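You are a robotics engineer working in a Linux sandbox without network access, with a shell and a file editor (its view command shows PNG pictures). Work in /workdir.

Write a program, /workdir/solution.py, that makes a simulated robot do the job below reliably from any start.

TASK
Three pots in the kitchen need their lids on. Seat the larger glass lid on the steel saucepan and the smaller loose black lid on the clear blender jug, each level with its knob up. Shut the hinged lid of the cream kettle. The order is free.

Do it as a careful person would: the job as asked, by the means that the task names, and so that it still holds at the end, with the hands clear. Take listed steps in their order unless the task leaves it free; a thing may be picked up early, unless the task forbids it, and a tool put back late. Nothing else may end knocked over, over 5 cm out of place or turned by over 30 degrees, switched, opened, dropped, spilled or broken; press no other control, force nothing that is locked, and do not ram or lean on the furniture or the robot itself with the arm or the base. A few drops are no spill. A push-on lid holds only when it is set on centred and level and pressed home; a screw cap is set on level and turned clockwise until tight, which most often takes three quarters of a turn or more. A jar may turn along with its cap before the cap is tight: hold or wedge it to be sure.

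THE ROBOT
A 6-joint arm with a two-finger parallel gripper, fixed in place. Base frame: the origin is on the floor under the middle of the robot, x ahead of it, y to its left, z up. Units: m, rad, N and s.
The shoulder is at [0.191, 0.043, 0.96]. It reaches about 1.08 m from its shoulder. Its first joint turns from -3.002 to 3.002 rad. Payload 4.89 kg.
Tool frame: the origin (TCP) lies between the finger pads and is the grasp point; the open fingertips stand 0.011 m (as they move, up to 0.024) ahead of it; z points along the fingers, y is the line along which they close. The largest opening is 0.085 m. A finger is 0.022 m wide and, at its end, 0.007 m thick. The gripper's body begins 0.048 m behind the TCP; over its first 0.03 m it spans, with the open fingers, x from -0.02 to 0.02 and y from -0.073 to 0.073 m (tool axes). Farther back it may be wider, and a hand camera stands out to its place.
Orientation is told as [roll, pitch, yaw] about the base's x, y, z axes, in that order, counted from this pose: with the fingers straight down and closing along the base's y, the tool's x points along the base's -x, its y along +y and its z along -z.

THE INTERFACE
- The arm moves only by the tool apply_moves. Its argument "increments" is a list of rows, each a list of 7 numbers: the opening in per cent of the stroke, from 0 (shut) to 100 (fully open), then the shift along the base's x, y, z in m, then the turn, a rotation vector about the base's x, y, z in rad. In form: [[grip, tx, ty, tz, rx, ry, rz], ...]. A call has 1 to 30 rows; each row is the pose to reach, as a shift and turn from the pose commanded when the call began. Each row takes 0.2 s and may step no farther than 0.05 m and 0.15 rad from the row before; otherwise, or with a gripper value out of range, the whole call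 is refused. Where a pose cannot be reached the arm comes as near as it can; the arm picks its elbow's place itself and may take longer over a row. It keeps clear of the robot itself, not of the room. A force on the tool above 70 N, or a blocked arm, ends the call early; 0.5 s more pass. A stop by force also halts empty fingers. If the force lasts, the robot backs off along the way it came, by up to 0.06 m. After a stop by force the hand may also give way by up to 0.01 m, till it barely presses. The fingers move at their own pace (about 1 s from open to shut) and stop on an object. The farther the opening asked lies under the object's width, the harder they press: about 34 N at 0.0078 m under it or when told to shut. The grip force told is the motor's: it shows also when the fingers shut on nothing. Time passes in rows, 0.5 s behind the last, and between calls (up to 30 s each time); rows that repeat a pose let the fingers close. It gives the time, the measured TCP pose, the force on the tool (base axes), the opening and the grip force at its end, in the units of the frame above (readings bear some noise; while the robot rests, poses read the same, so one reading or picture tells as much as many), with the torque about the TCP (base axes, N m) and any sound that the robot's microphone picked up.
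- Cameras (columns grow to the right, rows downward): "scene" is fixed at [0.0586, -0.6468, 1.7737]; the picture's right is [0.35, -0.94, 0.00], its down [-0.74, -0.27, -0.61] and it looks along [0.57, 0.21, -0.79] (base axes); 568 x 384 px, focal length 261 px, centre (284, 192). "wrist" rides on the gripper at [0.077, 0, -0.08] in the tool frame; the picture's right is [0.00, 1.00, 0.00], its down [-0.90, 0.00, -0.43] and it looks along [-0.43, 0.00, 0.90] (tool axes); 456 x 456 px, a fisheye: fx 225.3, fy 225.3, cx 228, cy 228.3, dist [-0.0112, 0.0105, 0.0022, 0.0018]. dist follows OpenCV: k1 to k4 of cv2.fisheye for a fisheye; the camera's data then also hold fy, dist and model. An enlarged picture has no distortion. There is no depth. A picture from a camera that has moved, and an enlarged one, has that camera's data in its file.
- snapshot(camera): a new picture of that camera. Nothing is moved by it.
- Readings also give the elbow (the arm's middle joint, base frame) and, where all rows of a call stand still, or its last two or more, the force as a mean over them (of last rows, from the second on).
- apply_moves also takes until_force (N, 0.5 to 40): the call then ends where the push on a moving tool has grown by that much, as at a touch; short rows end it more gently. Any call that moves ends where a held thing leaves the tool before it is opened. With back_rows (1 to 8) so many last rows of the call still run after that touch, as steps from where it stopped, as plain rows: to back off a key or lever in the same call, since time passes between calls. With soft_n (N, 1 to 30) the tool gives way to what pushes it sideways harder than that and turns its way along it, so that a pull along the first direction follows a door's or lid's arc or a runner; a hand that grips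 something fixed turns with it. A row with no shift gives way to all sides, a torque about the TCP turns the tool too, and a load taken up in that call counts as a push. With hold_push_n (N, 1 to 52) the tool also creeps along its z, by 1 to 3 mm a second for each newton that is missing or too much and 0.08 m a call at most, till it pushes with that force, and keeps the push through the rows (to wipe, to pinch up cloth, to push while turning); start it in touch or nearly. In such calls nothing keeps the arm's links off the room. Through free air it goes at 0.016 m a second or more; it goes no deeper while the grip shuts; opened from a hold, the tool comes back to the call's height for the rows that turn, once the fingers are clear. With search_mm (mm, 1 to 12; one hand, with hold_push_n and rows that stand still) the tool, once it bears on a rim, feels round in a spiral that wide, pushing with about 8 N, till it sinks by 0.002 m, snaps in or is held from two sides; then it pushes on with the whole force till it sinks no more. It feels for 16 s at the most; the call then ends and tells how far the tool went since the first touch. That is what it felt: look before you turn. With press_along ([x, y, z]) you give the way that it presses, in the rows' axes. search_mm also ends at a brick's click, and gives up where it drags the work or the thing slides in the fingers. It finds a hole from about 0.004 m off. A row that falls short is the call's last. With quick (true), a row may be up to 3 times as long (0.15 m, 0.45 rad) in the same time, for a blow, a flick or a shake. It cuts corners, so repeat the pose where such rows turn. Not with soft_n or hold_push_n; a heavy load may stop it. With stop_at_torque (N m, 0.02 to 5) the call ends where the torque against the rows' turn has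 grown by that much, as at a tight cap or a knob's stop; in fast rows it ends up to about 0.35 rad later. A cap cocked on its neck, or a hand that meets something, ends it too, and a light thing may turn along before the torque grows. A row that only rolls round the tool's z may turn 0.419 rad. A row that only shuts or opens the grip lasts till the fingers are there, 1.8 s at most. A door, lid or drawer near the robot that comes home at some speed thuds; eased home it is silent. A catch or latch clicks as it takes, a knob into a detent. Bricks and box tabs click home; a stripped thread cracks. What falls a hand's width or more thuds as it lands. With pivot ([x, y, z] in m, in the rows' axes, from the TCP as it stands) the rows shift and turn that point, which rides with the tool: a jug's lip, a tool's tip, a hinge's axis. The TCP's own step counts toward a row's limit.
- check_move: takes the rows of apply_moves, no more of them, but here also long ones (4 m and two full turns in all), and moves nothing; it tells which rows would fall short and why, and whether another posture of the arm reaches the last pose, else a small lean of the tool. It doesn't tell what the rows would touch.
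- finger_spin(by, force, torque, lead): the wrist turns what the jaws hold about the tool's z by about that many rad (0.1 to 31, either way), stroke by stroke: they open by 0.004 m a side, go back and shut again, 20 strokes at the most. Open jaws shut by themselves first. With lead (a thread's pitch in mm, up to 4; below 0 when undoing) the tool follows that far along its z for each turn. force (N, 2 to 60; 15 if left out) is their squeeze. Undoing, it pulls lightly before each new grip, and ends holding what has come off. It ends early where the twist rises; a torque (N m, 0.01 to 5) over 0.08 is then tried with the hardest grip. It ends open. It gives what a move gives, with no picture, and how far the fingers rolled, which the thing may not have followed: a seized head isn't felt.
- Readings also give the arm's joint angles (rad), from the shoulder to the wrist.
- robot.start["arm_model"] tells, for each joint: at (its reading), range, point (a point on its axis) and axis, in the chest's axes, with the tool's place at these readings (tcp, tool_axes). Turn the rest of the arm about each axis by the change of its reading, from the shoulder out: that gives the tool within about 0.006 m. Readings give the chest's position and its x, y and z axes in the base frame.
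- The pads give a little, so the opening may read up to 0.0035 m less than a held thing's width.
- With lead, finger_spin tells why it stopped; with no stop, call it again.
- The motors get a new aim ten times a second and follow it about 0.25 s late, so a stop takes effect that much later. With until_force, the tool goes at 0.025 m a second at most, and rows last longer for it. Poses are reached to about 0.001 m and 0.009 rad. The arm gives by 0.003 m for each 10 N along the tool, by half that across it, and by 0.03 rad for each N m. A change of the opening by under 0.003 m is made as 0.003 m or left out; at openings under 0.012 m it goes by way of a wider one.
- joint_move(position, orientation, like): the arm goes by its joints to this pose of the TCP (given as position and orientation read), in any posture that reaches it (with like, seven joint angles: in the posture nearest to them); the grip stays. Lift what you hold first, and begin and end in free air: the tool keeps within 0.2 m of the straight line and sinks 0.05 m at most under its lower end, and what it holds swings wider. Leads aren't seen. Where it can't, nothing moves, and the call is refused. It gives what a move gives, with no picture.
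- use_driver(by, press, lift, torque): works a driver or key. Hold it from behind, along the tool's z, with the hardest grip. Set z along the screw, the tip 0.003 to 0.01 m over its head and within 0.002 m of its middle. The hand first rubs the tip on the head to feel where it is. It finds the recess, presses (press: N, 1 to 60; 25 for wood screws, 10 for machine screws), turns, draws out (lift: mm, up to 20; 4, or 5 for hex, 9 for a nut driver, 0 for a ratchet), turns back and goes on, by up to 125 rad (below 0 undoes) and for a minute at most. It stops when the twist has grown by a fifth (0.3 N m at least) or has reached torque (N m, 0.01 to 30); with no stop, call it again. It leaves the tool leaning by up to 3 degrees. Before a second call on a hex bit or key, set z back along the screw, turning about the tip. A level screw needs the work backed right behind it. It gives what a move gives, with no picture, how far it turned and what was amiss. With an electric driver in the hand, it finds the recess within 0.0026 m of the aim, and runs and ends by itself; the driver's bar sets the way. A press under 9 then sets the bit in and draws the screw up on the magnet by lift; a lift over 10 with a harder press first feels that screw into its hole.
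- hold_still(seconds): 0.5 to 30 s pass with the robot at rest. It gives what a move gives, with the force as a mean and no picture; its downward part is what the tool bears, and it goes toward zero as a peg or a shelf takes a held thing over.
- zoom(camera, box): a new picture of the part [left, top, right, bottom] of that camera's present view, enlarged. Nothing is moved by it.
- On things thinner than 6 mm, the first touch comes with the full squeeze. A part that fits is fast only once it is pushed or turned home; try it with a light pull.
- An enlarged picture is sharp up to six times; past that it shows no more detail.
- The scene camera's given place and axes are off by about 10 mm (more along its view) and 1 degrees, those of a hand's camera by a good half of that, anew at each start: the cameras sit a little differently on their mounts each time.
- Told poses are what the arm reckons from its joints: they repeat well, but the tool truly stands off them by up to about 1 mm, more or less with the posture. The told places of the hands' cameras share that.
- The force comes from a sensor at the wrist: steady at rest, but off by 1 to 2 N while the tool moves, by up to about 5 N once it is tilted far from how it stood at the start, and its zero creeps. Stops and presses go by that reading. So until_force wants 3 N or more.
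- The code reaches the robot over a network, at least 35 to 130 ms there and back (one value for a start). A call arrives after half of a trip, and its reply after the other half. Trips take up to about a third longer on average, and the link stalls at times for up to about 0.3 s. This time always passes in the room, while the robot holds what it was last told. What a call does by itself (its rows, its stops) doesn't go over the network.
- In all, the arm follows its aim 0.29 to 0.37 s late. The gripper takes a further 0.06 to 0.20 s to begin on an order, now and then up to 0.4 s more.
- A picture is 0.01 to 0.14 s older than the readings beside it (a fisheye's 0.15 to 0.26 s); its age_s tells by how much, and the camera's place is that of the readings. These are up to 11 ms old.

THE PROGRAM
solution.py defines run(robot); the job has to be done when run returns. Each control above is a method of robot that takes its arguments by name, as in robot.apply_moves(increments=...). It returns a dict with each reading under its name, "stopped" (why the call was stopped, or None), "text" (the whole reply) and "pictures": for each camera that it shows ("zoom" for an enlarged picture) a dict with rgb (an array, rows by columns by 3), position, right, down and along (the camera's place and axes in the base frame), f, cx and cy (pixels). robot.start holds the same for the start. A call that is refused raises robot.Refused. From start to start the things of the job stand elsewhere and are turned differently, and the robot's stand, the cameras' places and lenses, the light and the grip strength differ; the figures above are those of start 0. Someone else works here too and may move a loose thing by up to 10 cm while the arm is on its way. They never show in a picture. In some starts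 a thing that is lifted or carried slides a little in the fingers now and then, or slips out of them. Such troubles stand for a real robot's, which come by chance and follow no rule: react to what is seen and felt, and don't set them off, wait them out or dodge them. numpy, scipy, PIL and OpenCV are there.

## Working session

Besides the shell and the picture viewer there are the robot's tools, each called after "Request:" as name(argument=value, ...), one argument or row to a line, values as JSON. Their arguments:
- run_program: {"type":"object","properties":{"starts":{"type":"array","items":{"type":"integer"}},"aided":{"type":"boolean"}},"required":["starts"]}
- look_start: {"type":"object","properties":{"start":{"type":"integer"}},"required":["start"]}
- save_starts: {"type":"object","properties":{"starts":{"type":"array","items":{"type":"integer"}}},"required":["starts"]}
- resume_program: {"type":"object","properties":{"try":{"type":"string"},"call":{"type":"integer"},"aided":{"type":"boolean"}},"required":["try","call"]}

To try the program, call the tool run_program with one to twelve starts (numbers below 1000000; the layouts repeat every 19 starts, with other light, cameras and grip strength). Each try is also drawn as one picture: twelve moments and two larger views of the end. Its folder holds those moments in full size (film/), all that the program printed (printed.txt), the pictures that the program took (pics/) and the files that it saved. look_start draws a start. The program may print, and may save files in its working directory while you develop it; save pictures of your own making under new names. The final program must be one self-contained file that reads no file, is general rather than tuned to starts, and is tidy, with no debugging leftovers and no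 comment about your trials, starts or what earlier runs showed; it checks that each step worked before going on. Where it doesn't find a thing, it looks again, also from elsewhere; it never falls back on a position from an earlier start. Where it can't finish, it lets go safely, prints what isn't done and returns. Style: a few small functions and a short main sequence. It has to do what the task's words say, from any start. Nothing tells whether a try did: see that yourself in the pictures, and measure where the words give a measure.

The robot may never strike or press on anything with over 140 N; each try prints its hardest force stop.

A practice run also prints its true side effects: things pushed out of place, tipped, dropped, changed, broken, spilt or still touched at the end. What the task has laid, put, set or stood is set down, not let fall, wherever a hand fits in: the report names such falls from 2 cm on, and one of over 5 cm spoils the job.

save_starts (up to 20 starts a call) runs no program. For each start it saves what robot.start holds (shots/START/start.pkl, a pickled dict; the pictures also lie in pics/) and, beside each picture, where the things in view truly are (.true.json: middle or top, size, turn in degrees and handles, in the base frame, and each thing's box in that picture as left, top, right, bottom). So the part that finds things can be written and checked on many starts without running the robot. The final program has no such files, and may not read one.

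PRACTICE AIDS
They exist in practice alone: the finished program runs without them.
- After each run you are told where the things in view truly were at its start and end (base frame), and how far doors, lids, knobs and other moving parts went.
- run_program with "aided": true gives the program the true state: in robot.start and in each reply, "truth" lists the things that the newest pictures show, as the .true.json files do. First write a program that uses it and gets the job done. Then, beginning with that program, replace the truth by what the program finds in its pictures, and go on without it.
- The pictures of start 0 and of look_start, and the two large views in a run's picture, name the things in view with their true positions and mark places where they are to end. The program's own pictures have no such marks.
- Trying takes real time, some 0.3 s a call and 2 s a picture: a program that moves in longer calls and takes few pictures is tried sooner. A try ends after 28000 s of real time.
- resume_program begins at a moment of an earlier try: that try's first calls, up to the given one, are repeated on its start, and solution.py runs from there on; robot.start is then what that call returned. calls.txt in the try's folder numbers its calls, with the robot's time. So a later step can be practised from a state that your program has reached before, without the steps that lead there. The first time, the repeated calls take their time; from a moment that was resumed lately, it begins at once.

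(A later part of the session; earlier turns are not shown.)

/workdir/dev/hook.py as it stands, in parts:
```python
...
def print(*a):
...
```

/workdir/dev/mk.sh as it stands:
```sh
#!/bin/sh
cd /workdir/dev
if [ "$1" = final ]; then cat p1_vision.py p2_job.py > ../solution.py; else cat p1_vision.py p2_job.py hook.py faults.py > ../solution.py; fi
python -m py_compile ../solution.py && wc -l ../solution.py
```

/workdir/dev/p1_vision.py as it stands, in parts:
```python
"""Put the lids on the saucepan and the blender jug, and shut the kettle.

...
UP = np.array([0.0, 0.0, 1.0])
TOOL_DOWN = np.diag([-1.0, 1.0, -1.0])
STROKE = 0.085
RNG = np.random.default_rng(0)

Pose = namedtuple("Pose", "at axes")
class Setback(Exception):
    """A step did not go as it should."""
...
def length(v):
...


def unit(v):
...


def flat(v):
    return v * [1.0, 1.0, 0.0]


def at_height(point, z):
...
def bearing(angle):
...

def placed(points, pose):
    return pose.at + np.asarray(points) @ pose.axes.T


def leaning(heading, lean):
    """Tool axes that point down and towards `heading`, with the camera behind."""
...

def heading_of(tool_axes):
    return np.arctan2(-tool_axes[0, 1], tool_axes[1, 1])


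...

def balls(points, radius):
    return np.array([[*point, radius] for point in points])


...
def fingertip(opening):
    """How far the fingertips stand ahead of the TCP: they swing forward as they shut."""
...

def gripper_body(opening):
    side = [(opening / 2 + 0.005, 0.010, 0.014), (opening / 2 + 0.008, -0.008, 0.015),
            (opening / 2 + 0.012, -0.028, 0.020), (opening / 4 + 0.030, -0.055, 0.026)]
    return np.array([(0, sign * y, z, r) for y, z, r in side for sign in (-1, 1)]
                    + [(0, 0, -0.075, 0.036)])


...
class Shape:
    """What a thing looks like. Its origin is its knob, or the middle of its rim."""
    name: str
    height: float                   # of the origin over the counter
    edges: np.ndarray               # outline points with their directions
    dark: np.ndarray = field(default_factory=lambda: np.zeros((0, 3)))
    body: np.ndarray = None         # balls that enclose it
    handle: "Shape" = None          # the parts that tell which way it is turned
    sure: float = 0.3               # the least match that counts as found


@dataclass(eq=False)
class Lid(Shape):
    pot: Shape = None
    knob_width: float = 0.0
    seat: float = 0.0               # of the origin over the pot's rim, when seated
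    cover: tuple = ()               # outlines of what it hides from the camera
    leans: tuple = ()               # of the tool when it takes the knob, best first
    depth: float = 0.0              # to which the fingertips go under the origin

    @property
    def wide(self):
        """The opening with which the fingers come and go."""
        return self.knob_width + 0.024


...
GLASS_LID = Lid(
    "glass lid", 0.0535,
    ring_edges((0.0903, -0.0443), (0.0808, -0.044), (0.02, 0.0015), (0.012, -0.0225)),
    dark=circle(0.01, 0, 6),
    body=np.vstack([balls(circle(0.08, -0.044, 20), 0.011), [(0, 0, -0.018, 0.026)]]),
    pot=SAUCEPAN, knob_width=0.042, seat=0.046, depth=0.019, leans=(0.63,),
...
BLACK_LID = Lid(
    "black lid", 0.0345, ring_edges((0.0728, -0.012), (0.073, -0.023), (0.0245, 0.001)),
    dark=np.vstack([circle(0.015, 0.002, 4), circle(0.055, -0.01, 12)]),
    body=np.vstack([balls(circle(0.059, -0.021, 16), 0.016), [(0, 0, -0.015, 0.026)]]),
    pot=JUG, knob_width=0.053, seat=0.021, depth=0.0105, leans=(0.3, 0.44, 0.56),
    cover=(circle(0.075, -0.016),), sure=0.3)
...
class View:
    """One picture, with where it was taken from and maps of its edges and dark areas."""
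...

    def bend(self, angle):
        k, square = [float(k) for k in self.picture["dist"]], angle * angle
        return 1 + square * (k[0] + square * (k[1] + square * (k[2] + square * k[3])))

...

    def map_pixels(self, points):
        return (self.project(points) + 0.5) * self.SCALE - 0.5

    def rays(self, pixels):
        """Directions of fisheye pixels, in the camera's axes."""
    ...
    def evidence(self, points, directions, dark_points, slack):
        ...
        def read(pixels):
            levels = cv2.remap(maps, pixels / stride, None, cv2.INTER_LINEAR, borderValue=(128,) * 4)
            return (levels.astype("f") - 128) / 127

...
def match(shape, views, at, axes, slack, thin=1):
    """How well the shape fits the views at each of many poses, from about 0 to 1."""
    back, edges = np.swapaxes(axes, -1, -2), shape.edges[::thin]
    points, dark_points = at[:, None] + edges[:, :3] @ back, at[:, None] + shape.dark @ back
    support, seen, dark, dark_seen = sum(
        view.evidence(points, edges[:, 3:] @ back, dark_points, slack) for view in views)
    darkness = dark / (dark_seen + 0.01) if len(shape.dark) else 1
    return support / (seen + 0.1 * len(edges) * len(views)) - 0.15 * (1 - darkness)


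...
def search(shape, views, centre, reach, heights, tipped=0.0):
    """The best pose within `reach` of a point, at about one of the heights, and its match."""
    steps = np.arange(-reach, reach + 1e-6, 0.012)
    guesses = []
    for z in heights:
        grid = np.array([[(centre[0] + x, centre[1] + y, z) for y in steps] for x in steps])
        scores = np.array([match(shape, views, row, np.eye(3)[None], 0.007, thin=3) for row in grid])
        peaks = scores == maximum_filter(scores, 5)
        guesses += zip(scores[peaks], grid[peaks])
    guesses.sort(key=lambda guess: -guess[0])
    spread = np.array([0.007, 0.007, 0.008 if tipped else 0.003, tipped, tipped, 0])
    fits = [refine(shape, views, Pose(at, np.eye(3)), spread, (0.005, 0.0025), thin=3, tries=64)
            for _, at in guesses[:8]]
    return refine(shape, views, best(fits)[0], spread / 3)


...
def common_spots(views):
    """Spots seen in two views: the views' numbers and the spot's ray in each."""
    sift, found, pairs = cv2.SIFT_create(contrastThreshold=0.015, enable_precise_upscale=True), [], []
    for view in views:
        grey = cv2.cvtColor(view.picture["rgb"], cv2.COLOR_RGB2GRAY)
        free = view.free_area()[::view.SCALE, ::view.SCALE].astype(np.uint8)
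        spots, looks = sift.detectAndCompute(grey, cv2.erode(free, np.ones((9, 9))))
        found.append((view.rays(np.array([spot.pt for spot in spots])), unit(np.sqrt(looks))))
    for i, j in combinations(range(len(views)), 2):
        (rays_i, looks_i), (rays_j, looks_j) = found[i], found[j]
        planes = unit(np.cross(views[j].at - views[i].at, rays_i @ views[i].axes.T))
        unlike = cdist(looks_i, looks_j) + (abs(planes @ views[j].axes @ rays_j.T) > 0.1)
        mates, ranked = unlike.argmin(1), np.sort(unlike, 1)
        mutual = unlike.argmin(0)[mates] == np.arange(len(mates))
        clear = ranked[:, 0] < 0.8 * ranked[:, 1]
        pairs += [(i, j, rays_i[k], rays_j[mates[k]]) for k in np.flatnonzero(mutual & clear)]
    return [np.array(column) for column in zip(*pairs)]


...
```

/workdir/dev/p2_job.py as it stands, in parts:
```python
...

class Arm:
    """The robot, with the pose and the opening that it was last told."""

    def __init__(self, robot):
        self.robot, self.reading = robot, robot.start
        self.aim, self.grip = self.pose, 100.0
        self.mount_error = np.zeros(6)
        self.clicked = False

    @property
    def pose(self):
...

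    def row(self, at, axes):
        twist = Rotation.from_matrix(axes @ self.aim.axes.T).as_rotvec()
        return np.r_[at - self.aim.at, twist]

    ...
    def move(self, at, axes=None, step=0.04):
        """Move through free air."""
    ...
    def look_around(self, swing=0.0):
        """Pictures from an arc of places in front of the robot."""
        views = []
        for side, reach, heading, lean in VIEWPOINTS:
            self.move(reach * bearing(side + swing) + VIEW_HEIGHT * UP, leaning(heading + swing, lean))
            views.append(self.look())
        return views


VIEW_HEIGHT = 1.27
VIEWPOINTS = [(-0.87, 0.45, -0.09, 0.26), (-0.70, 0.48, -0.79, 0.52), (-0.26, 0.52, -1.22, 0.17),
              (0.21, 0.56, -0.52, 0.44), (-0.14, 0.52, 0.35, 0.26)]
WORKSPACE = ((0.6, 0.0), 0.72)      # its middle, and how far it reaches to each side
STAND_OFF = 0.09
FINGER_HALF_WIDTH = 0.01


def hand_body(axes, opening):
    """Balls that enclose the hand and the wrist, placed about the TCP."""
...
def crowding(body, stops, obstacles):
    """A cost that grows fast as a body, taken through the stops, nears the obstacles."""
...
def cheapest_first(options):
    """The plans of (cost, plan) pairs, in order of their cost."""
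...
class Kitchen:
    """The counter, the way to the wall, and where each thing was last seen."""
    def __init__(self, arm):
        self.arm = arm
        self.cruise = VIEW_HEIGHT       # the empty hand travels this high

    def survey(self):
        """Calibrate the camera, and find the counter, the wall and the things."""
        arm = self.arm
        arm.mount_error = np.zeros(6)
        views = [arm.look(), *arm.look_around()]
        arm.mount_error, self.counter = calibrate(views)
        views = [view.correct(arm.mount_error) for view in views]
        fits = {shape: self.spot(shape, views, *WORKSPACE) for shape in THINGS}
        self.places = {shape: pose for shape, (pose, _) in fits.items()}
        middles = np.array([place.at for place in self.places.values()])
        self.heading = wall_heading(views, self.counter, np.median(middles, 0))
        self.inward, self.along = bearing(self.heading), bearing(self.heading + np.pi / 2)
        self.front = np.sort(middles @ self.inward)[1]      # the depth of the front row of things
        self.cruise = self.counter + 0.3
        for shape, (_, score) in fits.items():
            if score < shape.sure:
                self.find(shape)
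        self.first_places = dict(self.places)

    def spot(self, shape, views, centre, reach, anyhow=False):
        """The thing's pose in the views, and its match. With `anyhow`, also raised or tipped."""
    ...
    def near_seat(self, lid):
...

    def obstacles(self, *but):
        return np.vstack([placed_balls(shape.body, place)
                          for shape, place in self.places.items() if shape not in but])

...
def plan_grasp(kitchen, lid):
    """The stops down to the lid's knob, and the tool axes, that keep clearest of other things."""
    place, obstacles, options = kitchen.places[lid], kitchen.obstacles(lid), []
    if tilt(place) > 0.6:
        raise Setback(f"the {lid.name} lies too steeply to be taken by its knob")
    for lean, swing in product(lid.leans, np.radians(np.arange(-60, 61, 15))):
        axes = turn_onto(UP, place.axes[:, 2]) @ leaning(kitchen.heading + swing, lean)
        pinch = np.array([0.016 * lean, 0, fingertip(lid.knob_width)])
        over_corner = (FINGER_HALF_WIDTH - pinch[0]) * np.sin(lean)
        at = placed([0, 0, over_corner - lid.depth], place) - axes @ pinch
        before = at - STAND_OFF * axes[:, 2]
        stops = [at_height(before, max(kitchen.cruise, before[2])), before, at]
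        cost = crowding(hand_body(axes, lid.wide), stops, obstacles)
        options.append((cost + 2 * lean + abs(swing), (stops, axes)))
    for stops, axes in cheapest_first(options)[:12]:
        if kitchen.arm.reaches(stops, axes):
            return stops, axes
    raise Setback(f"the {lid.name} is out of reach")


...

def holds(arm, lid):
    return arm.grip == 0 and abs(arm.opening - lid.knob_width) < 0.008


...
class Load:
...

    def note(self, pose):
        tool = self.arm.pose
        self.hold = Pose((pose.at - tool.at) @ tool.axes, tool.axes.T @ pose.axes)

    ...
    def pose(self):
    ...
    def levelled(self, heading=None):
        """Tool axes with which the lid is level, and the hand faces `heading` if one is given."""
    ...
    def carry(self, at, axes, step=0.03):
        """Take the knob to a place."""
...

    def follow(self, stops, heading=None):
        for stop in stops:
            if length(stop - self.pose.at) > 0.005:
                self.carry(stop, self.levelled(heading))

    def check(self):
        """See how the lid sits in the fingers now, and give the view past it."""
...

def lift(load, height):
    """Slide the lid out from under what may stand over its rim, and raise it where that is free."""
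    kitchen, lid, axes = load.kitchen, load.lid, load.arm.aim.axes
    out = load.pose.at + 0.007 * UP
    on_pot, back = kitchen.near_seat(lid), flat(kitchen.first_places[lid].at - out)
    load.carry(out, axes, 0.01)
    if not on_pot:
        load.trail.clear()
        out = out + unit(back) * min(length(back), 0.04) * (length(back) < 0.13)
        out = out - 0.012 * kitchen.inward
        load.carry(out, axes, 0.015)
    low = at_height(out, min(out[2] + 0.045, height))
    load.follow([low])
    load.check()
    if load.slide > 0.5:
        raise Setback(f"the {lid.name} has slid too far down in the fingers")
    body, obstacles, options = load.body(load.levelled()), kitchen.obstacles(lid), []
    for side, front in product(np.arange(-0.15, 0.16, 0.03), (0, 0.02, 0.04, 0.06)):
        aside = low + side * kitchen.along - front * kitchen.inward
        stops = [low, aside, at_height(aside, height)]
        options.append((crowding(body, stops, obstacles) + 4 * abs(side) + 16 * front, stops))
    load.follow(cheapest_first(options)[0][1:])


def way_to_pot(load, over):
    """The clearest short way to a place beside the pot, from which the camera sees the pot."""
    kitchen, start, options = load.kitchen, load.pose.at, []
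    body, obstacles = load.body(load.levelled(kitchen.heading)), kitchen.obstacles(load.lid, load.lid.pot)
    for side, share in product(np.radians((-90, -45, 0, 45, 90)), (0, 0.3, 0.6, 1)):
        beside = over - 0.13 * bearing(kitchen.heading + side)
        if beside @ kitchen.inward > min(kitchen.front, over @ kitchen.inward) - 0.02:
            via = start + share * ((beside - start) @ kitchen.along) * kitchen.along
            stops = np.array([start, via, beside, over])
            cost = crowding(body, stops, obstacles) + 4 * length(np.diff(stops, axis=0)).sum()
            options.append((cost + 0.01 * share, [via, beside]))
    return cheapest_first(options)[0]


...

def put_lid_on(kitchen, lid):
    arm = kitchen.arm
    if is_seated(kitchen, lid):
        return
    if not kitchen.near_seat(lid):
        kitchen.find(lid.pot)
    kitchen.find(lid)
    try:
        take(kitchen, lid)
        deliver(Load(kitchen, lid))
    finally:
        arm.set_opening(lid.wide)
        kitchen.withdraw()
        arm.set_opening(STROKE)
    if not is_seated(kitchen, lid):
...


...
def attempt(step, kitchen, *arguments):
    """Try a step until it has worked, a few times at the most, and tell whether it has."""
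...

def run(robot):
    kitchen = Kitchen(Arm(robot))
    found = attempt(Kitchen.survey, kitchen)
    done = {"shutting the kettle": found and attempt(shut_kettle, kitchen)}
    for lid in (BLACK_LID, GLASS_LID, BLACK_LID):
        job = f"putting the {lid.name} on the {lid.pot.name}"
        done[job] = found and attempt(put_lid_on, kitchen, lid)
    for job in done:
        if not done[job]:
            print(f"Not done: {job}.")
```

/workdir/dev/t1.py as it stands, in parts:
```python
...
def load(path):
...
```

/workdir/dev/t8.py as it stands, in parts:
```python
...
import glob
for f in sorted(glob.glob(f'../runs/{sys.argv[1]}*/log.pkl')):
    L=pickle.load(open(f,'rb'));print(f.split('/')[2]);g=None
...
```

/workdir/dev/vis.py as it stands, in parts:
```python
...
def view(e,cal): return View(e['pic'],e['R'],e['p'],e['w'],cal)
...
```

```bash
cd /workdir; python dev/sumr.py 015 | cut -c1-175 | sed 's/set_on_pot>//g; s/bring_over_pot>bring_over_pot/bop/' | grep -v "SLID"; for s in 50; do sed -n '/take>set_opening/,/lift>carry/p' runs/015_start$s/log.txt | cut -c1-150 | head -44; done
```

```text
== 015_start47 187s
== 015_start48 184s
== 015_start49 182s
== 015_start50 202s
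  MOVED blender lid [0.3804 0.4497 0.919 ] [0.4434 0.4363 0.919 ] tilt 0 @ 49 74s put_lid_on>take
  STOP 50 77s put_lid_on>take>feel [0.379  0.4456 0.9551] F [0.1, -0.3, 1.2] w 0.0772 {'until_force': 5} stopped in row 13: TOUCH 
  PRINT Setback: the black lid is no longer where it was.
== 015_start51 222s
  MOVED blender lid [0.3797 0.4999 0.919 ] [0.4073 0.4865 0.919 ] tilt 0 @ 49 79s put_lid_on>take
  STOP 50 83s put_lid_on>take>feel [0.3772 0.4977 0.9557] F [-0.5, -0.8, 1.4] w 0.0775 {'until_force': 5} stopped in row 13: TOUCH 
  PRINT Setback: the black lid is no longer where it was.
== 015_start52 176s
== 015_start53 217s
  MOVED blender lid [0.3797 0.4999 0.919 ] [0.4108 0.4999 0.919 ] tilt 0 @ 49 79s put_lid_on>take
  STOP 50 82s put_lid_on>take>feel [0.3808 0.4962 0.9549] F [-0.8, 0.6, 0.9] w 0.0772 {'until_force': 5} stopped in row 13: TOUCH 
  PRINT Setback: the black lid is no longer where it was.
== 015_start54 176s
== 015_start55 178s
== 015_start56 218s
  MOVED blender lid [0.3302 0.4999 0.919 ] [0.3585 0.4886 0.919 ] tilt 0 @ 49 80s put_lid_on>take
  STOP 50 83s put_lid_on>take>feel [0.3285 0.4979 0.9549] F [-0.3, -0.3, 2.6] w 0.0776 {'until_force': 5} stopped in row 13: TOUCH 
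  PRINT Setback: the black lid is no longer where it was.
45 68s put_lid_on>take>set_opening [0.319  0.3377 1.1977] F [0.5, 0.0, -0.4] w 0.0772   
46 70s put_lid_on>take [0.3787 0.4213 1.1978] F [0.1, 0.1, -0.3] w 0.0772   
47 72s put_lid_on>take [0.3781 0.4212 1.0315] F [0.6, -0.1, 0.2] w 0.0772   
    refine black lid 1 [0.3801 0.449  0.9344] err [-0.3 -0.7  0.4] tilt 0.0 score 0.52
    search black lid 1 [0.3802 0.449  0.9344] err [-0.3 -0.7  0.4] tilt 0.0 score 0.52
49 74s put_lid_on>take [0.3793 0.4325 0.9935] F [0.1, 0.2, 0.4] w 0.0772   
  MOVED blender lid [0.3804 0.4497 0.919 ] [0.4434 0.4363 0.919 ] tilt 0
50 77s put_lid_on>take>feel [0.379  0.4456 0.9551] F [0.1, -0.3, 1.2] w 0.0772 {'until_force': 5} stopped in row 13: TOUCH 
    refine black lid 1 [0.4024 0.4583 0.9221] err [-41.7  21.3 -11.9] tilt 0.0 score 0.06
    search black lid 1 [0.4439 0.4354 0.9345] err [-0.2 -1.6  0.5] tilt 0.0 score 0.52
52 79s put_lid_on>set_opening [0.3791 0.4455 0.9551] F [0.2, -0.7, 1.5] w 0.0772   
53 80s put_lid_on [0.3785 0.4183 1.0412] F [0.5, -0.1, -0.6] w 0.0772   
54 82s put_lid_on [0.3785 0.4181 1.1985] F [0.1, -0.5, -0.8] w 0.0772   
55 84s put_lid_on>set_opening [0.3785 0.4181 1.1985] F [0.2, -0.5, -0.8] w 0.0851   
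PRINT Setback: the black lid is no longer where it was.
56 85s set_opening [0.3785 0.4181 1.1985] F [0.4, -0.4, -0.6] w 0.0851   
58 87s put_lid_on>find>close_views [0.5399 0.3473 1.2356] F [0.7, -0.9, -0.2] w 0.0851   
61 89s put_lid_on>find>close_views [0.6602 0.3474 1.2357] F [0.2, -0.5, -0.2] w 0.0851   
    search blender jug 2 [0.5993 0.4594 1.1052] err [ 0.2 -0.2 -0.8] tilt 0.0 score 0.62
64 92s put_lid_on>find>close_views [0.504  0.3248 1.1981] F [0.5, -0.3, -0.1] w 0.0851   
67 94s put_lid_on>find>close_views [0.384  0.3239 1.1982] F [0.4, 0.3, -0.1] w 0.0851   
    search black lid 2 [0.4434 0.4353 0.9337] err [ 0.1 -1.  -0.3] tilt 0.0 score 0.51
    search black lid 2 [0.4424 0.4341 0.939 ] err [-1.  -2.2  5. ] tilt 4.8 score 0.51
70 97s put_lid_on>take>set_opening [0.3842 0.3239 1.1982] F [0.4, 0.1, -0.1] w 0.0772   
71 99s put_lid_on>take [0.4363 0.4074 1.1983] F [-0.1, -0.4, -0.3] w 0.0772   
72 101s put_lid_on>take [0.4359 0.4072 1.0316] F [0.2, -0.3, -0.3] w 0.0772   
    refine black lid 1 [0.4442 0.4354 0.9341] err [ 0.8 -0.9  0.1] tilt 0.0 score 0.57
    search black lid 1 [0.4441 0.4356 0.9341] err [ 0.7 -0.7  0.1] tilt 0.0 score 0.57
74 103s put_lid_on>take [0.4397 0.419  0.9936] F [0.0, -0.1, -0.1] w 0.0772   
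75 107s put_lid_on>take>feel [0.4434 0.4335 0.9462] F [-0.2, 0.0, 0.0] w 0.0772 {'until_force': 5}  
    refine black lid 1 [0.4441 0.435  0.9345] err [ 0.7 -1.3  0.5] tilt 0.0 score 0.57
    search black lid 1 [0.4441 0.435  0.9345] err [ 0.7 -1.3  0.5] tilt 0.0 score 0.57
77 109s put_lid_on>take>set_opening [0.4437 0.4337 0.9483] F [0.0, -0.1, 3.9] w 0.0499   
    held [  0.4   3.3 -29.3] tilt 0
    refine black lid 1 [0.4447 0.4358 0.9345] err [ 0.6 -1.2  0.5] tilt 0.0 score 0.58
    search black lid 1 [0.4447 0.4358 0.9345] err [ 0.6 -1.2  0.5] tilt 0.0 score 0.58
79 112s _lid_on>deliver>set_on_pot>set_on_pot>lift>carry [0.4439 0.4327 0.955 ] F [0.3, 0.0, -1.4] w 0.0499   
114 154s put_lid_on>take>set_opening [0.0494 0.3565 1.199 ] F [0.3, 0.2, -0.3] w 0.0664   
115 155s put_lid_on>take [0.1098 0.4088 1.199 ] F [0.0, -0.4, -0.6] w 0.0664   
116 157s put_lid_on>take [0.1095 0.4089 1.0292] F [0.3, -0.5, 0.2] w 0.0664   
    refine glass lid 1 [0.1097 0.4672 0.9527] err [ 0.8  0.5 -0.8] tilt 0.0 score 0.70
    search glass lid 1 [0.1097 0.4671 0.9527] err [ 0.8  0.4 -0.8] tilt 0.0 score 0.70
118 159s put_lid_on>take [0.1104 0.4331 0.9982] F [-0.1, -0.2, -0.4] w 0.0664   
119 163s put_lid_on>take>feel [0.11   0.4626 0.9576] F [0.0, -0.4, -0.2] w 0.0664 {'until_force': 5}  
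```

```bash
cd /workdir; cat > dev/t9.py <<'E'
import glob,re,sys,pickle,numpy as np
sys.path.insert(0,'/workdir/dev')
exec(open('/workdir/dev/p1_vision.py').read())
S=np.sqrt(.5)
def uv(p): return np.array([(p[0]+p[1])*S,(p[0]-p[1])*S,p[2]])
def vec(l,k=0): return np.array(re.findall(r'\[(.*?)\]',l)[k].replace(',',' ').split(),float)
for d in sorted(sum([glob.glob(f'runs/{a}_*') for a in sys.argv[1:]],[])):
    L=open(d+'/log.txt').read().split('\n');E=pickle.load(open(d+'/log.pkl','rb'))
    T=E[-1]['T'];out=[]
    pot={n:uv(np.array(T[n]['centre'])-o*bearing(np.radians(T[n]['yaw']))) for n,o in(('saucepan',.083),('blender jug',.026))}
    for i,l in enumerate(L):
        if 'lower>feel' in l and vec(l)[2]>1.05 and 'held' in L[i-1]:
            p=vec(L[i-2])+vec(L[i-1])/1e3;n=min(pot,key=lambda n:np.linalg.norm(p[:2]-pot[n][:2]))
            out.append(f"{n[:3]} {((p-pot[n])[:2]*1e3).round(1)}")
    V=[View(e['pic'],Pose(e['p'],e['R']),e['w']) for e in E[:6]]
    print(d[5:],'pairs',len(common_spots(V)[0]),'bright %.0f'%E[1]['pic']['rgb'].mean(),*out)
E
python dev/t9.py 012 015
```

```text
012_start23 pairs 1311 bright 104 ble [-1.1 -0.3] sau [-1.1 -0. ]
012_start27 pairs 1407 bright 102 ble [ 0.5 -1.4] sau [ 0.4 -1. ]
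012_start34 pairs 1682 bright 100 ble [-1.7 -2.5] sau [-0.5 -0. ]
012_start41 pairs 1375 bright 89 ble [-0.2 -2.1] sau [-0.5  0.4]
012_start43 pairs 1440 bright 106 ble [ 0.5 -1.4] sau [-1.9  0.1]
012_start44 pairs 1574 bright 112 ble [0.5 1.9] sau [0.2 0.4]
012_start45 pairs 1489 bright 95 ble [ 0.6 -1.4] sau [-1.4 -0.5]
012_start46 pairs 1531 bright 103 ble [ 1.2 -0.7] sau [-0.3 -0.2]
015_start47 pairs 1735 bright 104 ble [-0.2 -0.7] sau [-0.2 -0.7]
015_start48 pairs 1534 bright 91 ble [-0.3 -0.8] sau [-1.   1.9]
015_start49 pairs 1542 bright 94 ble [ 0.6 -0.1] sau [0.2 0.7]
015_start50 pairs 1397 bright 95 ble [-0.2 -0.7] sau [-1.2  0.7]
015_start51 pairs 1344 bright 98 ble [ 0.3 -0.8] sau [-0.5 -1. ]
015_start52 pairs 1161 bright 77 ble [-0.9 -1.4] sau [-0.7 -1.9]
015_start53 pairs 1401 bright 101 ble [ 1.2 -1.1] sau [-1.2  0.7]
015_start54 pairs 991 bright 75 ble [-0.9 -1.4] sau [-0.5 -1.4]
015_start55 pairs 1311 bright 108 ble [-1.6 -0.7] sau [-0.8  0.1]
015_start56 pairs 1380 bright 105 ble [-0.9 -1.4] sau [ 1.1 -1.7]
```

```bash
cd /workdir; python - <<'E'
def edit(p,pairs):
    s=open(p).read()
    for a,b in pairs:
        assert s.count(a)==1,(s.count(a),a)
        s=s.replace(a,b)
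    open(p,'w').write(s)

edit('dev/p1_vision.py',[
('''            levels = cv2.remap(maps, pixels / stride, None, cv2.INTER_LINEAR, borderValue=(128,) * 4)
''','''            levels = cv2.remap(maps, pixels / stride, None, cv2.INTER_LINEAR, borderValue=[128] * 4)
'''),
('''        scores = np.array([match(shape, views, row, np.eye(3)[None], 0.007, thin=3) for row in grid])
''','''        scores = np.array([match(shape, views, row, np.eye(3)[None], 0.007, 3) for row in grid])
'''),
('''    sift, found, pairs = cv2.SIFT_create(contrastThreshold=0.015, enable_precise_upscale=True), [], []
''','''    sift = cv2.SIFT_create(contrastThreshold=0.015, enable_precise_upscale=True)
    found, pairs = [], []
'''),
('''        found.append((view.rays(np.array([spot.pt for spot in spots])), unit(np.sqrt(looks))))
''','''        if len(spots) < 10:
            raise Setback("a picture shows too little")
        found.append((view.rays(np.array([spot.pt for spot in spots])), unit(np.sqrt(looks))))
'''),
('''STROKE = 0.085
''','''STROKE = 0.085
FINGER_HALF_WIDTH = 0.01
'''),
('''def placed(points, pose):
''','''def placed(points, pose):
    """Points given in the pose's own axes, in the base frame."""
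'''),
('''def heading_of(tool_axes):
''','''def heading_of(tool_axes):
    """The way that the hand faces, seen from above."""
'''),
('''def balls(points, radius):
''','''def balls(points, radius):
    """A body for keeping clear of: rows of x, y, z and radius."""
'''),
('''def gripper_body(opening):
''','''def gripper_body(opening):
    """Balls that enclose the fingers and the palm, in the tool's axes."""
'''),
('''    dark: np.ndarray = field(default_factory=lambda: np.zeros((0, 3)))
''','''    dark: np.ndarray = field(default_factory=lambda: np.zeros((0, 3)))      # its black points
'''),
('''class Lid(Shape):
''','''class Lid(Shape):
    """A loose lid: how it is taken, and where it belongs."""
'''),
('''    def bend(self, angle):
''','''    def bend(self, angle):
        """The fisheye's distortion at an angle off its axis."""
'''),
('''    def map_pixels(self, points):
''','''    def map_pixels(self, points):
        """Where points lie in the maps, which are finer than the picture."""
'''),
('''    """How well the shape fits the views at each of many poses, from about 0 to 1."""
''','''    """How well the shape fits the views at each of many poses, from about 0 to 1.

    Edges count when they lie within about `slack`; every `thin`-th outline point is used.
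    """
'''),
('''    """The best pose within `reach` of a point, at about one of the heights, and its match."""
''','''    """The best pose within `reach` of a point, at about one of the heights, and its match.

    The thing is taken to be level, or to lean by about `tipped`.
    """
'''),
])
edit('dev/p2_job.py',[
('''VIEW_HEIGHT = 1.27
VIEWPOINTS = [(-0.87, 0.45, -0.09, 0.26), (-0.70, 0.48, -0.79, 0.52), (-0.26, 0.52, -1.22, 0.17),
              (0.21, 0.56, -0.52, 0.44), (-0.14, 0.52, 0.35, 0.26)]
WORKSPACE = ((0.6, 0.0), 0.72)      # its middle, and how far it reaches to each side
STAND_OFF = 0.09
FINGER_HALF_WIDTH = 0.01


''',''),
('''class Arm:
''','''# Places to look round from: bearing and distance from the base, the hand's heading and lean.
VIEWPOINTS = [(-0.87, 0.45, -0.09, 0.26), (-0.70, 0.48, -0.79, 0.52), (-0.26, 0.52, -1.22, 0.17),
              (0.21, 0.56, -0.52, 0.44), (-0.14, 0.52, 0.35, 0.26)]
VIEW_HEIGHT = 1.27
WORKSPACE = ((0.6, 0.0), 0.72)      # its middle, and how far it reaches to each side
STAND_OFF = 0.09                    # the hand comes and goes along its fingers for this far


class Arm:
'''),
('''            self.move(reach * bearing(side + swing) + VIEW_HEIGHT * UP, leaning(heading + swing, lean))
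''','''            eye = reach * bearing(side + swing) + VIEW_HEIGHT * UP
            self.move(eye, leaning(heading + swing, lean))
'''),
('''        """Pictures from an arc of places in front of the robot."""
''','''        """Pictures from an arc of places in front of the robot, swung aside by an angle."""
'''),
('''    def row(self, at, axes):
''','''    def row(self, at, axes):
        """The shift and turn from the last aim to a pose."""
'''),
('''        self.arm = arm
        self.cruise = VIEW_HEIGHT       # the empty hand travels this high
''','''        self.arm = arm
        self.places, self.first_places = {}, {}
        self.counter = None                             # the height of its top
        self.heading = self.inward = self.along = None  # the ways to the wall and along it
        self.front = None                               # how far in the front row of things is
        self.cruise = VIEW_HEIGHT                       # the empty hand travels this high
'''),
('''        self.front = np.sort(middles @ self.inward)[1]      # the depth of the front row of things
''','''        self.front = np.sort(middles @ self.inward)[1]
'''),
('''    def obstacles(self, *but):
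''','''    def obstacles(self, *but):
        """Balls that enclose the things, all but those named."""
'''),
('''    kitchen, start, options = load.kitchen, load.pose.at, []
    body, obstacles = load.body(load.levelled(kitchen.heading)), kitchen.obstacles(load.lid, load.lid.pot)
''','''    kitchen, lid, start, options = load.kitchen, load.lid, load.pose.at, []
    body, obstacles = load.body(load.levelled(kitchen.heading)), kitchen.obstacles(lid, lid.pot)
'''),
('''        pinch = np.array([0.016 * lean, 0, fingertip(lid.knob_width)])
''','''        # The more the hand leans, the nearer to the pads' lowest corner the knob is pinched.
        pinch = np.array([0.016 * lean, 0, fingertip(lid.knob_width)])
'''),
('''    def note(self, pose):
''','''    def note(self, pose):
        """Keep the lid's pose in the tool's axes."""
'''),
('''    def follow(self, stops, heading=None):
''','''    def follow(self, stops, heading=None):
        """Take the lid through the stops, level."""
'''),
('''def put_lid_on(kitchen, lid):
''','''def put_lid_on(kitchen, lid):
    """Seat the lid on its pot, unless it is seen to sit there already."""
'''),
('''def holds(arm, lid):
''','''def holds(arm, lid):
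    """Whether the shut fingers stand as far apart as the lid's knob is wide."""
'''),
])
s=open('dev/p2_job.py').read()
i=s.index('def lift('); j=s.index('def way_to_pot(')
s=s[:i]+'''def ease_out(load):
    """Raise the lid a little, and slide it out from under what may stand over its rim."""
    kitchen, axes = load.kitchen, load.arm.aim.axes
    on_pot, out = kitchen.near_seat(load.lid), load.pose.at + 0.007 * UP
    load.carry(out, axes, 0.01)
    if not on_pot:
        back = flat(kitchen.first_places[load.lid].at - out)
        if length(back) < 0.13:
            out = out + unit(back) * min(length(back), 0.04)
        out = out - 0.012 * kitchen.inward
        load.trail.clear()
        load.carry(out, axes, 0.015)
    return out


def lift(load, height):
    """Lift the lid, see that it is held well, and take it up where the way is free."""
    kitchen, lid, out = load.kitchen, load.lid, ease_out(load)
    low = at_height(out, min(out[2] + 0.045, height))
    load.follow([low])
    load.check()
    if load.slide > 0.5:
        raise Setback(f"the {lid.name} has slid too far down in the fingers")
    body, obstacles, options = load.body(load.levelled()), kitchen.obstacles(lid), []
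    for side, front in product(np.arange(-0.15, 0.16, 0.03), (0, 0.02, 0.04, 0.06)):
        aside = low + side * kitchen.along - front * kitchen.inward
        stops = [aside, at_height(aside, height)]
        cost = crowding(body, [low, *stops], obstacles)
        options.append((cost + 4 * abs(side) + 16 * front, stops))
    load.follow(cheapest_first(options)[0])


'''+s[j:]
i=s.index('def run(')
s=s[:i]+'''def run(robot):
    kitchen = Kitchen(Arm(robot))
    if not attempt(Kitchen.survey, kitchen):
        print("Not done: the things were not found, so no lid was touched.")
        return
    done = {"shutting the kettle": attempt(shut_kettle, kitchen)}
    for lid in (BLACK_LID, GLASS_LID, BLACK_LID):       # the last round checks the first lid again
        done[f"putting the {lid.name} on the {lid.pot.name}"] = attempt(put_lid_on, kitchen, lid)
    for job in done:
        if not done[job]:
            print(f"Not done: {job}.")
'''
open('dev/p2_job.py','w').write(s)
E
dev/mk.sh final; awk 'length>100{print FILENAME": "FNR": "length}' solution.py; python -m pyflakes solution.py 2>&1 | head; sed -n '/^# -* robot/,$p' solution.py
```

```text
952 ../solution.py
python3.13: No module named pyflakes
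# --------------------------------------------------------------------- robot

# Places to look round from: bearing and distance from the base, the hand's heading and lean.
VIEWPOINTS = [(-0.87, 0.45, -0.09, 0.26), (-0.70, 0.48, -0.79, 0.52), (-0.26, 0.52, -1.22, 0.17),
              (0.21, 0.56, -0.52, 0.44), (-0.14, 0.52, 0.35, 0.26)]
VIEW_HEIGHT = 1.27
WORKSPACE = ((0.6, 0.0), 0.72)      # its middle, and how far it reaches to each side
STAND_OFF = 0.09                    # the hand comes and goes along its fingers for this far


class Arm:
    """The robot, with the pose and the opening that it was last told."""

    def __init__(self, robot):
        self.robot, self.reading = robot, robot.start
        self.aim, self.grip = self.pose, 100.0
        self.mount_error = np.zeros(6)
        self.clicked = False

    @property
    def pose(self):
        axes = Rotation.from_euler("xyz", self.reading["orientation"]).as_matrix() @ TOOL_DOWN
        return Pose(np.array(self.reading["position"]), axes)

    @property
    def opening(self):
        return self.reading["gripper_width"]

    def row(self, at, axes):
        """The shift and turn from the last aim to a pose."""
        twist = Rotation.from_matrix(axes @ self.aim.axes.T).as_rotvec()
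        return np.r_[at - self.aim.at, twist]

    def with_grip(self, rows):
        return [[self.grip, *map(float, row)] for row in rows]

    def reaches(self, stops, axes):
        rows = self.with_grip([self.row(at, axes) for at in stops])
        return "would fall short" not in self.robot.check_move(increments=rows)

    def send(self, rows, **options):
        self.reading = self.robot.apply_moves(increments=self.with_grip(rows), **options)
        self.clicked |= "click" in str(self.reading.get("heard"))
        if self.reading["stopped"]:
            self.aim = self.pose
        return self.reading["stopped"]

    def set_opening(self, opening):
        self.grip = 100 * opening / STROKE
        self.send(np.zeros((3, 6)))

    def go(self, at, axes, step, **options):
        """Go straight to a pose, and tell why the arm stopped short of it, if it did."""
        axes = self.aim.axes if axes is None else axes
        row = self.row(at, axes)
        count = int(np.clip(np.ceil(max(length(row[:3]) / step, length(row[3:]) / 0.13)), 1, 28))
        stopped = self.send(np.outer(np.r_[np.arange(1, count + 1) / count, 1, 1], row), **options)
        if not stopped and length(self.pose.at - at) > 0.02:
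            stopped = "the arm fell short"
        self.aim = self.pose if stopped else Pose(at, axes)
        return stopped

    def move(self, at, axes=None, step=0.04):
        """Move through free air."""
        stopped = self.go(at, axes, step)
        if stopped:
            raise Setback(stopped)

    def feel(self, at, force):
        """Move slowly, and tell whether something was met on the way."""
        return bool(self.go(at, None, 0.004, until_force=force))

    def look(self):
        picture = self.robot.snapshot(camera="wrist")["pictures"]["wrist"]
        return View(picture, self.pose, self.opening).correct(self.mount_error)

    def look_around(self, swing=0.0):
        """Pictures from an arc of places in front of the robot, swung aside by an angle."""
        views = []
        for side, reach, heading, lean in VIEWPOINTS:
            eye = reach * bearing(side + swing) + VIEW_HEIGHT * UP
            self.move(eye, leaning(heading + swing, lean))
            views.append(self.look())
        return views


def hand_body(axes, opening):
    """Balls that enclose the hand and the wrist, placed about the TCP."""
    return placed_balls(np.vstack([gripper_body(opening), WRIST_BODY]), Pose(np.zeros(3), axes))


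def crowding(body, stops, obstacles):
    """A cost that grows fast as a body, taken through the stops, nears the obstacles."""
    trail = np.vstack([np.linspace(a, b, 2 + int(length(b - a) / 0.015))
                       for a, b in zip(stops, stops[1:])])
    gaps = cdist((trail[:, None] + body[:, :3]).reshape(-1, 3), obstacles[:, :3]) - obstacles[:, 3]
    gaps = gaps.min(1).reshape(len(trail), -1) - body[:, 3]
    return np.exp(-gaps.min(1) / 0.008).sum()


def cheapest_first(options):
    """The plans of (cost, plan) pairs, in order of their cost."""
    return [plan for _, plan in sorted(options, key=lambda option: option[0])]


# ------------------------------------------------------------------- kitchen

class Kitchen:
    """The counter, the way to the wall, and where each thing was last seen."""

    def __init__(self, arm):
        self.arm = arm
        self.places, self.first_places = {}, {}
        self.counter = None                             # the height of its top
        self.heading = self.inward = self.along = None  # the ways to the wall and along it
        self.front = None                               # how far in the front row of things is
        self.cruise = VIEW_HEIGHT                       # the empty hand travels this high

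    def survey(self):
        """Calibrate the camera, and find the counter, the wall and the things."""
        arm = self.arm
        arm.mount_error = np.zeros(6)
        views = [arm.look(), *arm.look_around()]
        arm.mount_error, self.counter = calibrate(views)
        views = [view.correct(arm.mount_error) for view in views]
        fits = {shape: self.spot(shape, views, *WORKSPACE) for shape in THINGS}
        self.places = {shape: pose for shape, (pose, _) in fits.items()}
        middles = np.array([place.at for place in self.places.values()])
        self.heading = wall_heading(views, self.counter, np.median(middles, 0))
        self.inward, self.along = bearing(self.heading), bearing(self.heading + np.pi / 2)
        self.front = np.sort(middles @ self.inward)[1]
        self.cruise = self.counter + 0.3
        for shape, (_, score) in fits.items():
            if score < shape.sure:
                self.find(shape)
        self.first_places = dict(self.places)

    def spot(self, shape, views, centre, reach, anyhow=False):
        """The thing's pose in the views, and its match. With `anyhow`, also raised or tipped."""
        pose, score = search(shape, views, centre, reach, [self.counter + shape.height])
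        if anyhow:
            heights = np.linspace(self.counter + shape.height, self.seat(shape)[2], 6)
            tipped = search(shape, views, centre, reach, heights, 0.14)
            pose, score = tipped if tipped[1] > score + 0.04 else (pose, score)
        return turned_by_handle(shape, views, pose) if shape.handle else pose, score

    def seat(self, lid):
        """Where the lid's knob is when the lid sits on its pot."""
        return self.places[lid.pot].at + lid.seat * UP

    def near_seat(self, lid):
        return length(self.places[lid].at - self.seat(lid)) < 0.06

    def obstacles(self, *but):
        """Balls that enclose the things, all but those named."""
        return np.vstack([placed_balls(shape.body, place)
                          for shape, place in self.places.items() if shape not in but])

    def withdraw(self):
        """Back the empty hand out to the height at which it travels."""
        arm = self.arm
        if arm.aim.at[2] < self.cruise - 0.005:
            arm.move(arm.aim.at - STAND_OFF * arm.aim.axes[:, 2])
        if arm.aim.at[2] < self.cruise - 0.005:
            arm.move(at_height(arm.aim.at, self.cruise))

    def close_views(self, at):
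        """Two pictures of a place, taken without going under the wall units."""
        back = max(0.11, at @ self.inward - self.front - 0.19)
        eye = at_height(at - back * self.inward, max(self.cruise, at[2] + 0.13))
        axes = leaning(self.heading, 0.52 if at[2] > self.counter + 0.1 else 0.3)
        views, eyes = [], [eye + side * self.along for side in (-0.06, 0.06)]
        for eye in sorted(eyes, key=lambda eye: length(eye - self.arm.aim.at)):
            if self.arm.reaches([eye], axes):
                self.arm.move(eye, axes)
            views.append(self.arm.look())
        return views

    def find(self, shape):
        """Look at a thing from close by; if it isn't there, search the whole counter for it."""
        anyhow = isinstance(shape, Lid)
        for swing in (0.08, -0.08, 0.16, 0.0):
            guess = self.places[shape].at
            pose, score = self.spot(shape, self.close_views(guess), guess, 0.18, anyhow)
            if score < shape.sure:
                pose, _ = self.spot(shape, self.arm.look_around(swing), *WORKSPACE, anyhow)
            self.places[shape] = pose
            if score >= shape.sure and length(flat(pose.at - guess)) < 0.06:
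                return pose
        raise Setback(f"the {shape.name} is not to be seen")


# -------------------------------------------------------------------- kettle

def shut_kettle(kitchen):
    """Tip the lid over with the shut fingers, then press it until its catch clicks."""
    arm, kettle = kitchen.arm, kitchen.find(KETTLE)
    axes = leaning(kitchen.heading, 0.61)

    def at_lid(angle, gap):
        """The TCP's place with the fingertips `gap` off the lid's front, opened by `angle`."""
        lid = Pose(placed(KETTLE_HINGE, kettle), kettle.axes @ turn([0, -angle, 0]))
        return placed([0.098, 0, 0.015 + gap], lid) - 0.018 * axes[:, 2]

    arm.set_opening(0)
    arm.clicked = False
    behind = at_lid(1.83, 0.007)
    arm.move(behind - STAND_OFF * axes[:, 2], axes)
    arm.move(behind)
    for angle in (1.4, 1.1, 0.8):
        arm.feel(at_lid(angle, 0.007), 15)
    arm.move(at_lid(0, 0.025))
    for force in (16, 30):
        if not arm.feel(at_lid(0, -0.03), force) or arm.clicked:
            break
    stays_down = abs(arm.pose.at[2] - at_lid(0, 0)[2]) < 0.0025
    arm.move(arm.aim.at + 0.03 * UP, step=0.015)
    kitchen.withdraw()
    arm.set_opening(STROKE)
    if not (arm.clicked or stays_down):
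        raise Setback("the kettle's lid did not catch")


# ---------------------------------------------------------------------- lids

def plan_grasp(kitchen, lid):
    """The stops down to the lid's knob, and the tool axes, that keep clearest of other things."""
    place, obstacles, options = kitchen.places[lid], kitchen.obstacles(lid), []
    if tilt(place) > 0.6:
        raise Setback(f"the {lid.name} lies too steeply to be taken by its knob")
    for lean, swing in product(lid.leans, np.radians(np.arange(-60, 61, 15))):
        axes = turn_onto(UP, place.axes[:, 2]) @ leaning(kitchen.heading + swing, lean)
        # The more the hand leans, the nearer to the pads' lowest corner the knob is pinched.
        pinch = np.array([0.016 * lean, 0, fingertip(lid.knob_width)])
        over_corner = (FINGER_HALF_WIDTH - pinch[0]) * np.sin(lean)
        at = placed([0, 0, over_corner - lid.depth], place) - axes @ pinch
        before = at - STAND_OFF * axes[:, 2]
        stops = [at_height(before, max(kitchen.cruise, before[2])), before, at]
        cost = crowding(hand_body(axes, lid.wide), stops, obstacles)
        options.append((cost + 2 * lean + abs(swing), (stops, axes)))
    for stops, axes in cheapest_first(options)[:12]:
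        if kitchen.arm.reaches(stops, axes):
            return stops, axes
    raise Setback(f"the {lid.name} is out of reach")


def confirm_place(kitchen, lid, within):
    """Look at the lid from where the hand is, and make sure that it has not been moved."""
    view, before = kitchen.arm.look(), kitchen.places[lid]
    pose, score = best([refine(lid, [view], before, (0.002, 0.002, 0.002, 0, 0, 0)),
                        search(lid, [view], before.at, 0.13, [before.at[2]])])
    if score >= lid.sure:
        kitchen.places[lid] = pose
    if score < lid.sure or length(flat(pose.at - before.at)) > within:
        raise Setback(f"the {lid.name} is no longer where it was")


def holds(arm, lid):
    """Whether the shut fingers stand as far apart as the lid's knob is wide."""
    return arm.grip == 0 and abs(arm.opening - lid.knob_width) < 0.008


def take(kitchen, lid):
    """Grip the lid by its knob, and keep an eye on it on the way."""
    arm, planned_for = kitchen.arm, kitchen.places[lid].at
    (above, before, at), axes = plan_grasp(kitchen, lid)
    arm.set_opening(lid.wide)
    arm.move(above, axes)
    arm.move(before)
    confirm_place(kitchen, lid, 0.015)
    at = at + kitchen.places[lid].at - planned_for
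    arm.move(at - 0.05 * axes[:, 2])
    blocked = arm.feel(at, 5)
    confirm_place(kitchen, lid, 0.005)
    if not blocked:
        arm.set_opening(0)
        confirm_place(kitchen, lid, 0.008)
    if not holds(arm, lid):
        raise Setback(f"the fingers did not get the {lid.name}'s knob")


class Load:
    """A lid in the hand: how it sits in the fingers, and the way that it has come."""

    def __init__(self, kitchen, lid):
        self.kitchen, self.arm, self.lid, self.trail = kitchen, kitchen.arm, lid, []
        place, normal = kitchen.places[lid], kitchen.places[lid].axes[:, 2]
        across = unit(np.cross(self.arm.pose.axes[:, 1], normal))
        self.note(Pose(place.at, np.c_[across, np.cross(normal, across), normal]))
        self.first_hold = self.hold

    def note(self, pose):
        """Keep the lid's pose in the tool's axes."""
        tool = self.arm.pose
        self.hold = Pose((pose.at - tool.at) @ tool.axes, tool.axes.T @ pose.axes)

    @property
    def pose(self):
        tool = self.arm.pose
        return Pose(placed(self.hold.at, tool), tool.axes @ self.hold.axes)

    @property
    def slide(self):
        """How far the lid has slid down since it was taken, as a share of the grip's depth."""
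        return (self.first_hold.at - self.hold.at) @ self.first_hold.axes[:, 2] / self.lid.depth

    def levelled(self, heading=None):
        """Tool axes with which the lid is level, and the hand faces `heading` if one is given."""
        axes = turn_onto(self.arm.aim.axes @ self.hold.axes[:, 2], UP) @ self.arm.aim.axes
        return axes if heading is None else turn(UP * (heading - heading_of(axes))) @ axes

    def body(self, axes):
        """Balls that enclose the level lid and the hand, placed about the knob."""
        hand = hand_body(axes, self.lid.knob_width)
        hand[:, :3] -= axes @ self.hold.at
        return np.vstack([self.lid.body, hand])

    def confirm(self):
        """Note where the lid has got to, and make sure that it is still held."""
        self.kitchen.places[self.lid] = self.pose
        if not holds(self.arm, self.lid):
            raise Setback(f"the {self.lid.name} slipped out of the fingers")

    def carry(self, at, axes, step=0.03):
        """Take the knob to a place."""
        stopped = self.arm.go(at - axes @ self.hold.at, axes, step)
        self.confirm()
        if stopped:
            raise Setback(stopped)
        self.trail.append((at, heading_of(axes)))

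    def follow(self, stops, heading=None):
        """Take the lid through the stops, level."""
        for stop in stops:
            if length(stop - self.pose.at) > 0.005:
                self.carry(stop, self.levelled(heading))

    def check(self):
        """See how the lid sits in the fingers now, and give the view past it."""
        view, lid, pose = self.arm.look(), self.lid, self.pose
        kept, score = refine(lid, [view], pose, (0.0005, 0.0005, 0.0005, 0, 0, 0), (0.0015, 0.0008))
        fits = [refine(lid, [view], Pose(pose.at - drop * UP, pose.axes),
                       (0.003, 0.001, 0.003, 0.08, 0.12, 0), (0.009, 0.004, 0.0015, 0.0008))
                for drop in (0, 0, 0.004, 0.004, 0.008, 0.012)]
        self.note(best([(kept, score + 0.025), *fits])[0])
        if self.hold.axes[:, 2] @ self.first_hold.axes[:, 2] < np.cos(0.25):
            raise Setback(f"the {lid.name} hangs askew in the fingers")
        return view.hide([placed(outline, self.pose) for outline in lid.cover])

    def lower(self, z):
        """Lower the lid until it touches, or its knob is well below a height."""
        self.arm.feel(self.arm.aim.at - (self.pose.at[2] - z + 0.012) * UP, 4)
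        self.confirm()

    def put_back(self):
        """Return the lid the way that it came, as far as that goes, and set it down there."""
        with suppress(Setback):
            self.confirm()
            for at, heading in self.trail[::-1]:
                self.carry(at, self.levelled(heading))
        if holds(self.arm, self.lid):
            self.lower(self.kitchen.counter + self.lid.height)


def ease_out(load):
    """Raise the lid a little, and slide it out from under what may stand over its rim."""
    kitchen, axes = load.kitchen, load.arm.aim.axes
    on_pot, out = kitchen.near_seat(load.lid), load.pose.at + 0.007 * UP
    load.carry(out, axes, 0.01)
    if not on_pot:
        back = flat(kitchen.first_places[load.lid].at - out)
        if length(back) < 0.13:
            out = out + unit(back) * min(length(back), 0.04)
        out = out - 0.012 * kitchen.inward
        load.trail.clear()
        load.carry(out, axes, 0.015)
    return out


def lift(load, height):
    """Lift the lid, see that it is held well, and take it up where the way is free."""
    kitchen, lid, out = load.kitchen, load.lid, ease_out(load)
    low = at_height(out, min(out[2] + 0.045, height))
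    load.follow([low])
    load.check()
    if load.slide > 0.5:
        raise Setback(f"the {lid.name} has slid too far down in the fingers")
    body, obstacles, options = load.body(load.levelled()), kitchen.obstacles(lid), []
    for side, front in product(np.arange(-0.15, 0.16, 0.03), (0, 0.02, 0.04, 0.06)):
        aside = low + side * kitchen.along - front * kitchen.inward
        stops = [aside, at_height(aside, height)]
        cost = crowding(body, [low, *stops], obstacles)
        options.append((cost + 4 * abs(side) + 16 * front, stops))
    load.follow(cheapest_first(options)[0])


def way_to_pot(load, over):
    """The clearest short way to a place beside the pot, from which the camera sees the pot."""
    kitchen, lid, start, options = load.kitchen, load.lid, load.pose.at, []
    body, obstacles = load.body(load.levelled(kitchen.heading)), kitchen.obstacles(lid, lid.pot)
    for side, share in product(np.radians((-90, -45, 0, 45, 90)), (0, 0.3, 0.6, 1)):
        beside = over - 0.13 * bearing(kitchen.heading + side)
        if beside @ kitchen.inward > min(kitchen.front, over @ kitchen.inward) - 0.02:
            via = start + share * ((beside - start) @ kitchen.along) * kitchen.along
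            stops = np.array([start, via, beside, over])
            cost = crowding(body, stops, obstacles) + 4 * length(np.diff(stops, axis=0)).sum()
            options.append((cost + 0.01 * share, [via, beside]))
    return cheapest_first(options)[0]


def bring_over_pot(load, height):
    """Carry the lid to right over its pot, following the pot if it has been moved."""
    kitchen, shape = load.kitchen, load.lid.pot
    for _ in range(3):
        pot = kitchen.places[shape]
        over = at_height(pot.at, height)
        load.follow(way_to_pot(load, over), kitchen.heading)
        views = [load.check()]
        load.follow([over], kitchen.heading)
        pose, score = kitchen.spot(shape, views + [load.check()], pot.at, 0.13)
        if score < 0.25:
            break
        if length(flat(pose.at - pot.at)) < 0.007:
            kitchen.places[shape] = Pose((pot.at + pose.at) / 2, pot.axes)
            return
        kitchen.places[shape] = pose
    raise Setback(f"the {shape.name} is not to be seen under the lid")


def set_on_pot(load):
    """Lower the lid until it touches; unless it has then sunk into its seat, aim again."""
    kitchen, lid = load.kitchen, load.lid
    height = kitchen.places[lid.pot].at[2] + lid.height + 0.03
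    lift(load, height)
    for allowed in (0.0045, 0.0045, 0.009):
        bring_over_pot(load, height)
        seat = kitchen.seat(lid)
        load.carry(at_height(seat, height), load.levelled())
        load.lower(seat[2])
        load.check()
        if abs(load.pose.at[2] - seat[2]) < allowed:
            return
        load.carry(at_height(load.pose.at, height), load.arm.aim.axes, 0.015)
    raise Setback(f"the {lid.name} does not sink into the {lid.pot.name}")


def deliver(load):
    """Bring the lid to rest on its pot, or else back where it came from."""
    try:
        set_on_pot(load)
    except Setback:
        load.put_back()
        raise


def is_seated(kitchen, lid):
    """Look whether the lid lies level on its pot, as deep as it goes."""
    if not kitchen.near_seat(lid):
        return False
    seat = kitchen.seat(lid)
    pose, score = search(lid, kitchen.close_views(seat), seat, 0.03, [seat[2]], 0.06)
    return score >= lid.sure and abs(pose.at[2] - seat[2]) + 0.08 * tilt(pose) < 0.006


def put_lid_on(kitchen, lid):
    """Seat the lid on its pot, unless it is seen to sit there already."""
    arm = kitchen.arm
    if is_seated(kitchen, lid):
        return
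    if not kitchen.near_seat(lid):
        kitchen.find(lid.pot)
    kitchen.find(lid)
    try:
        take(kitchen, lid)
        deliver(Load(kitchen, lid))
    finally:
        arm.set_opening(lid.wide)
        kitchen.withdraw()
        arm.set_opening(STROKE)
    if not is_seated(kitchen, lid):
        raise Setback(f"the {lid.name} does not sit right")


# ---------------------------------------------------------------------- main

def attempt(step, kitchen, *arguments):
    """Try a step until it has worked, a few times at the most, and tell whether it has."""
    for _ in range(10):
        try:
            kitchen.withdraw()
            kitchen.arm.set_opening(STROKE)
            step(kitchen, *arguments)
            return True
        except (Setback, kitchen.arm.robot.Refused) as setback:
            print(f"Setback: {setback}.")
    return False


def run(robot):
    kitchen = Kitchen(Arm(robot))
    if not attempt(Kitchen.survey, kitchen):
        print("Not done: the things were not found, so no lid was touched.")
        return
    done = {"shutting the kettle": attempt(shut_kettle, kitchen)}
    for lid in (BLACK_LID, GLASS_LID, BLACK_LID):       # the last round checks the first lid again
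        done[f"putting the {lid.name} on the {lid.pot.name}"] = attempt(put_lid_on, kitchen, lid)
    for job in done:
        if not done[job]:
            print(f"Not done: {job}.")
```

```bash
cd /workdir; ls runs/011_start39; cp solution.py dev/final_v2.py; grep -nE "truth|open\(|pickle|import os" solution.py; md5sum solution.py
```

```text
calls.txt
film
film.png
pics
printed.txt
solution.py
03f5fcd18027c8bb9ff982710353db40  solution.py
```

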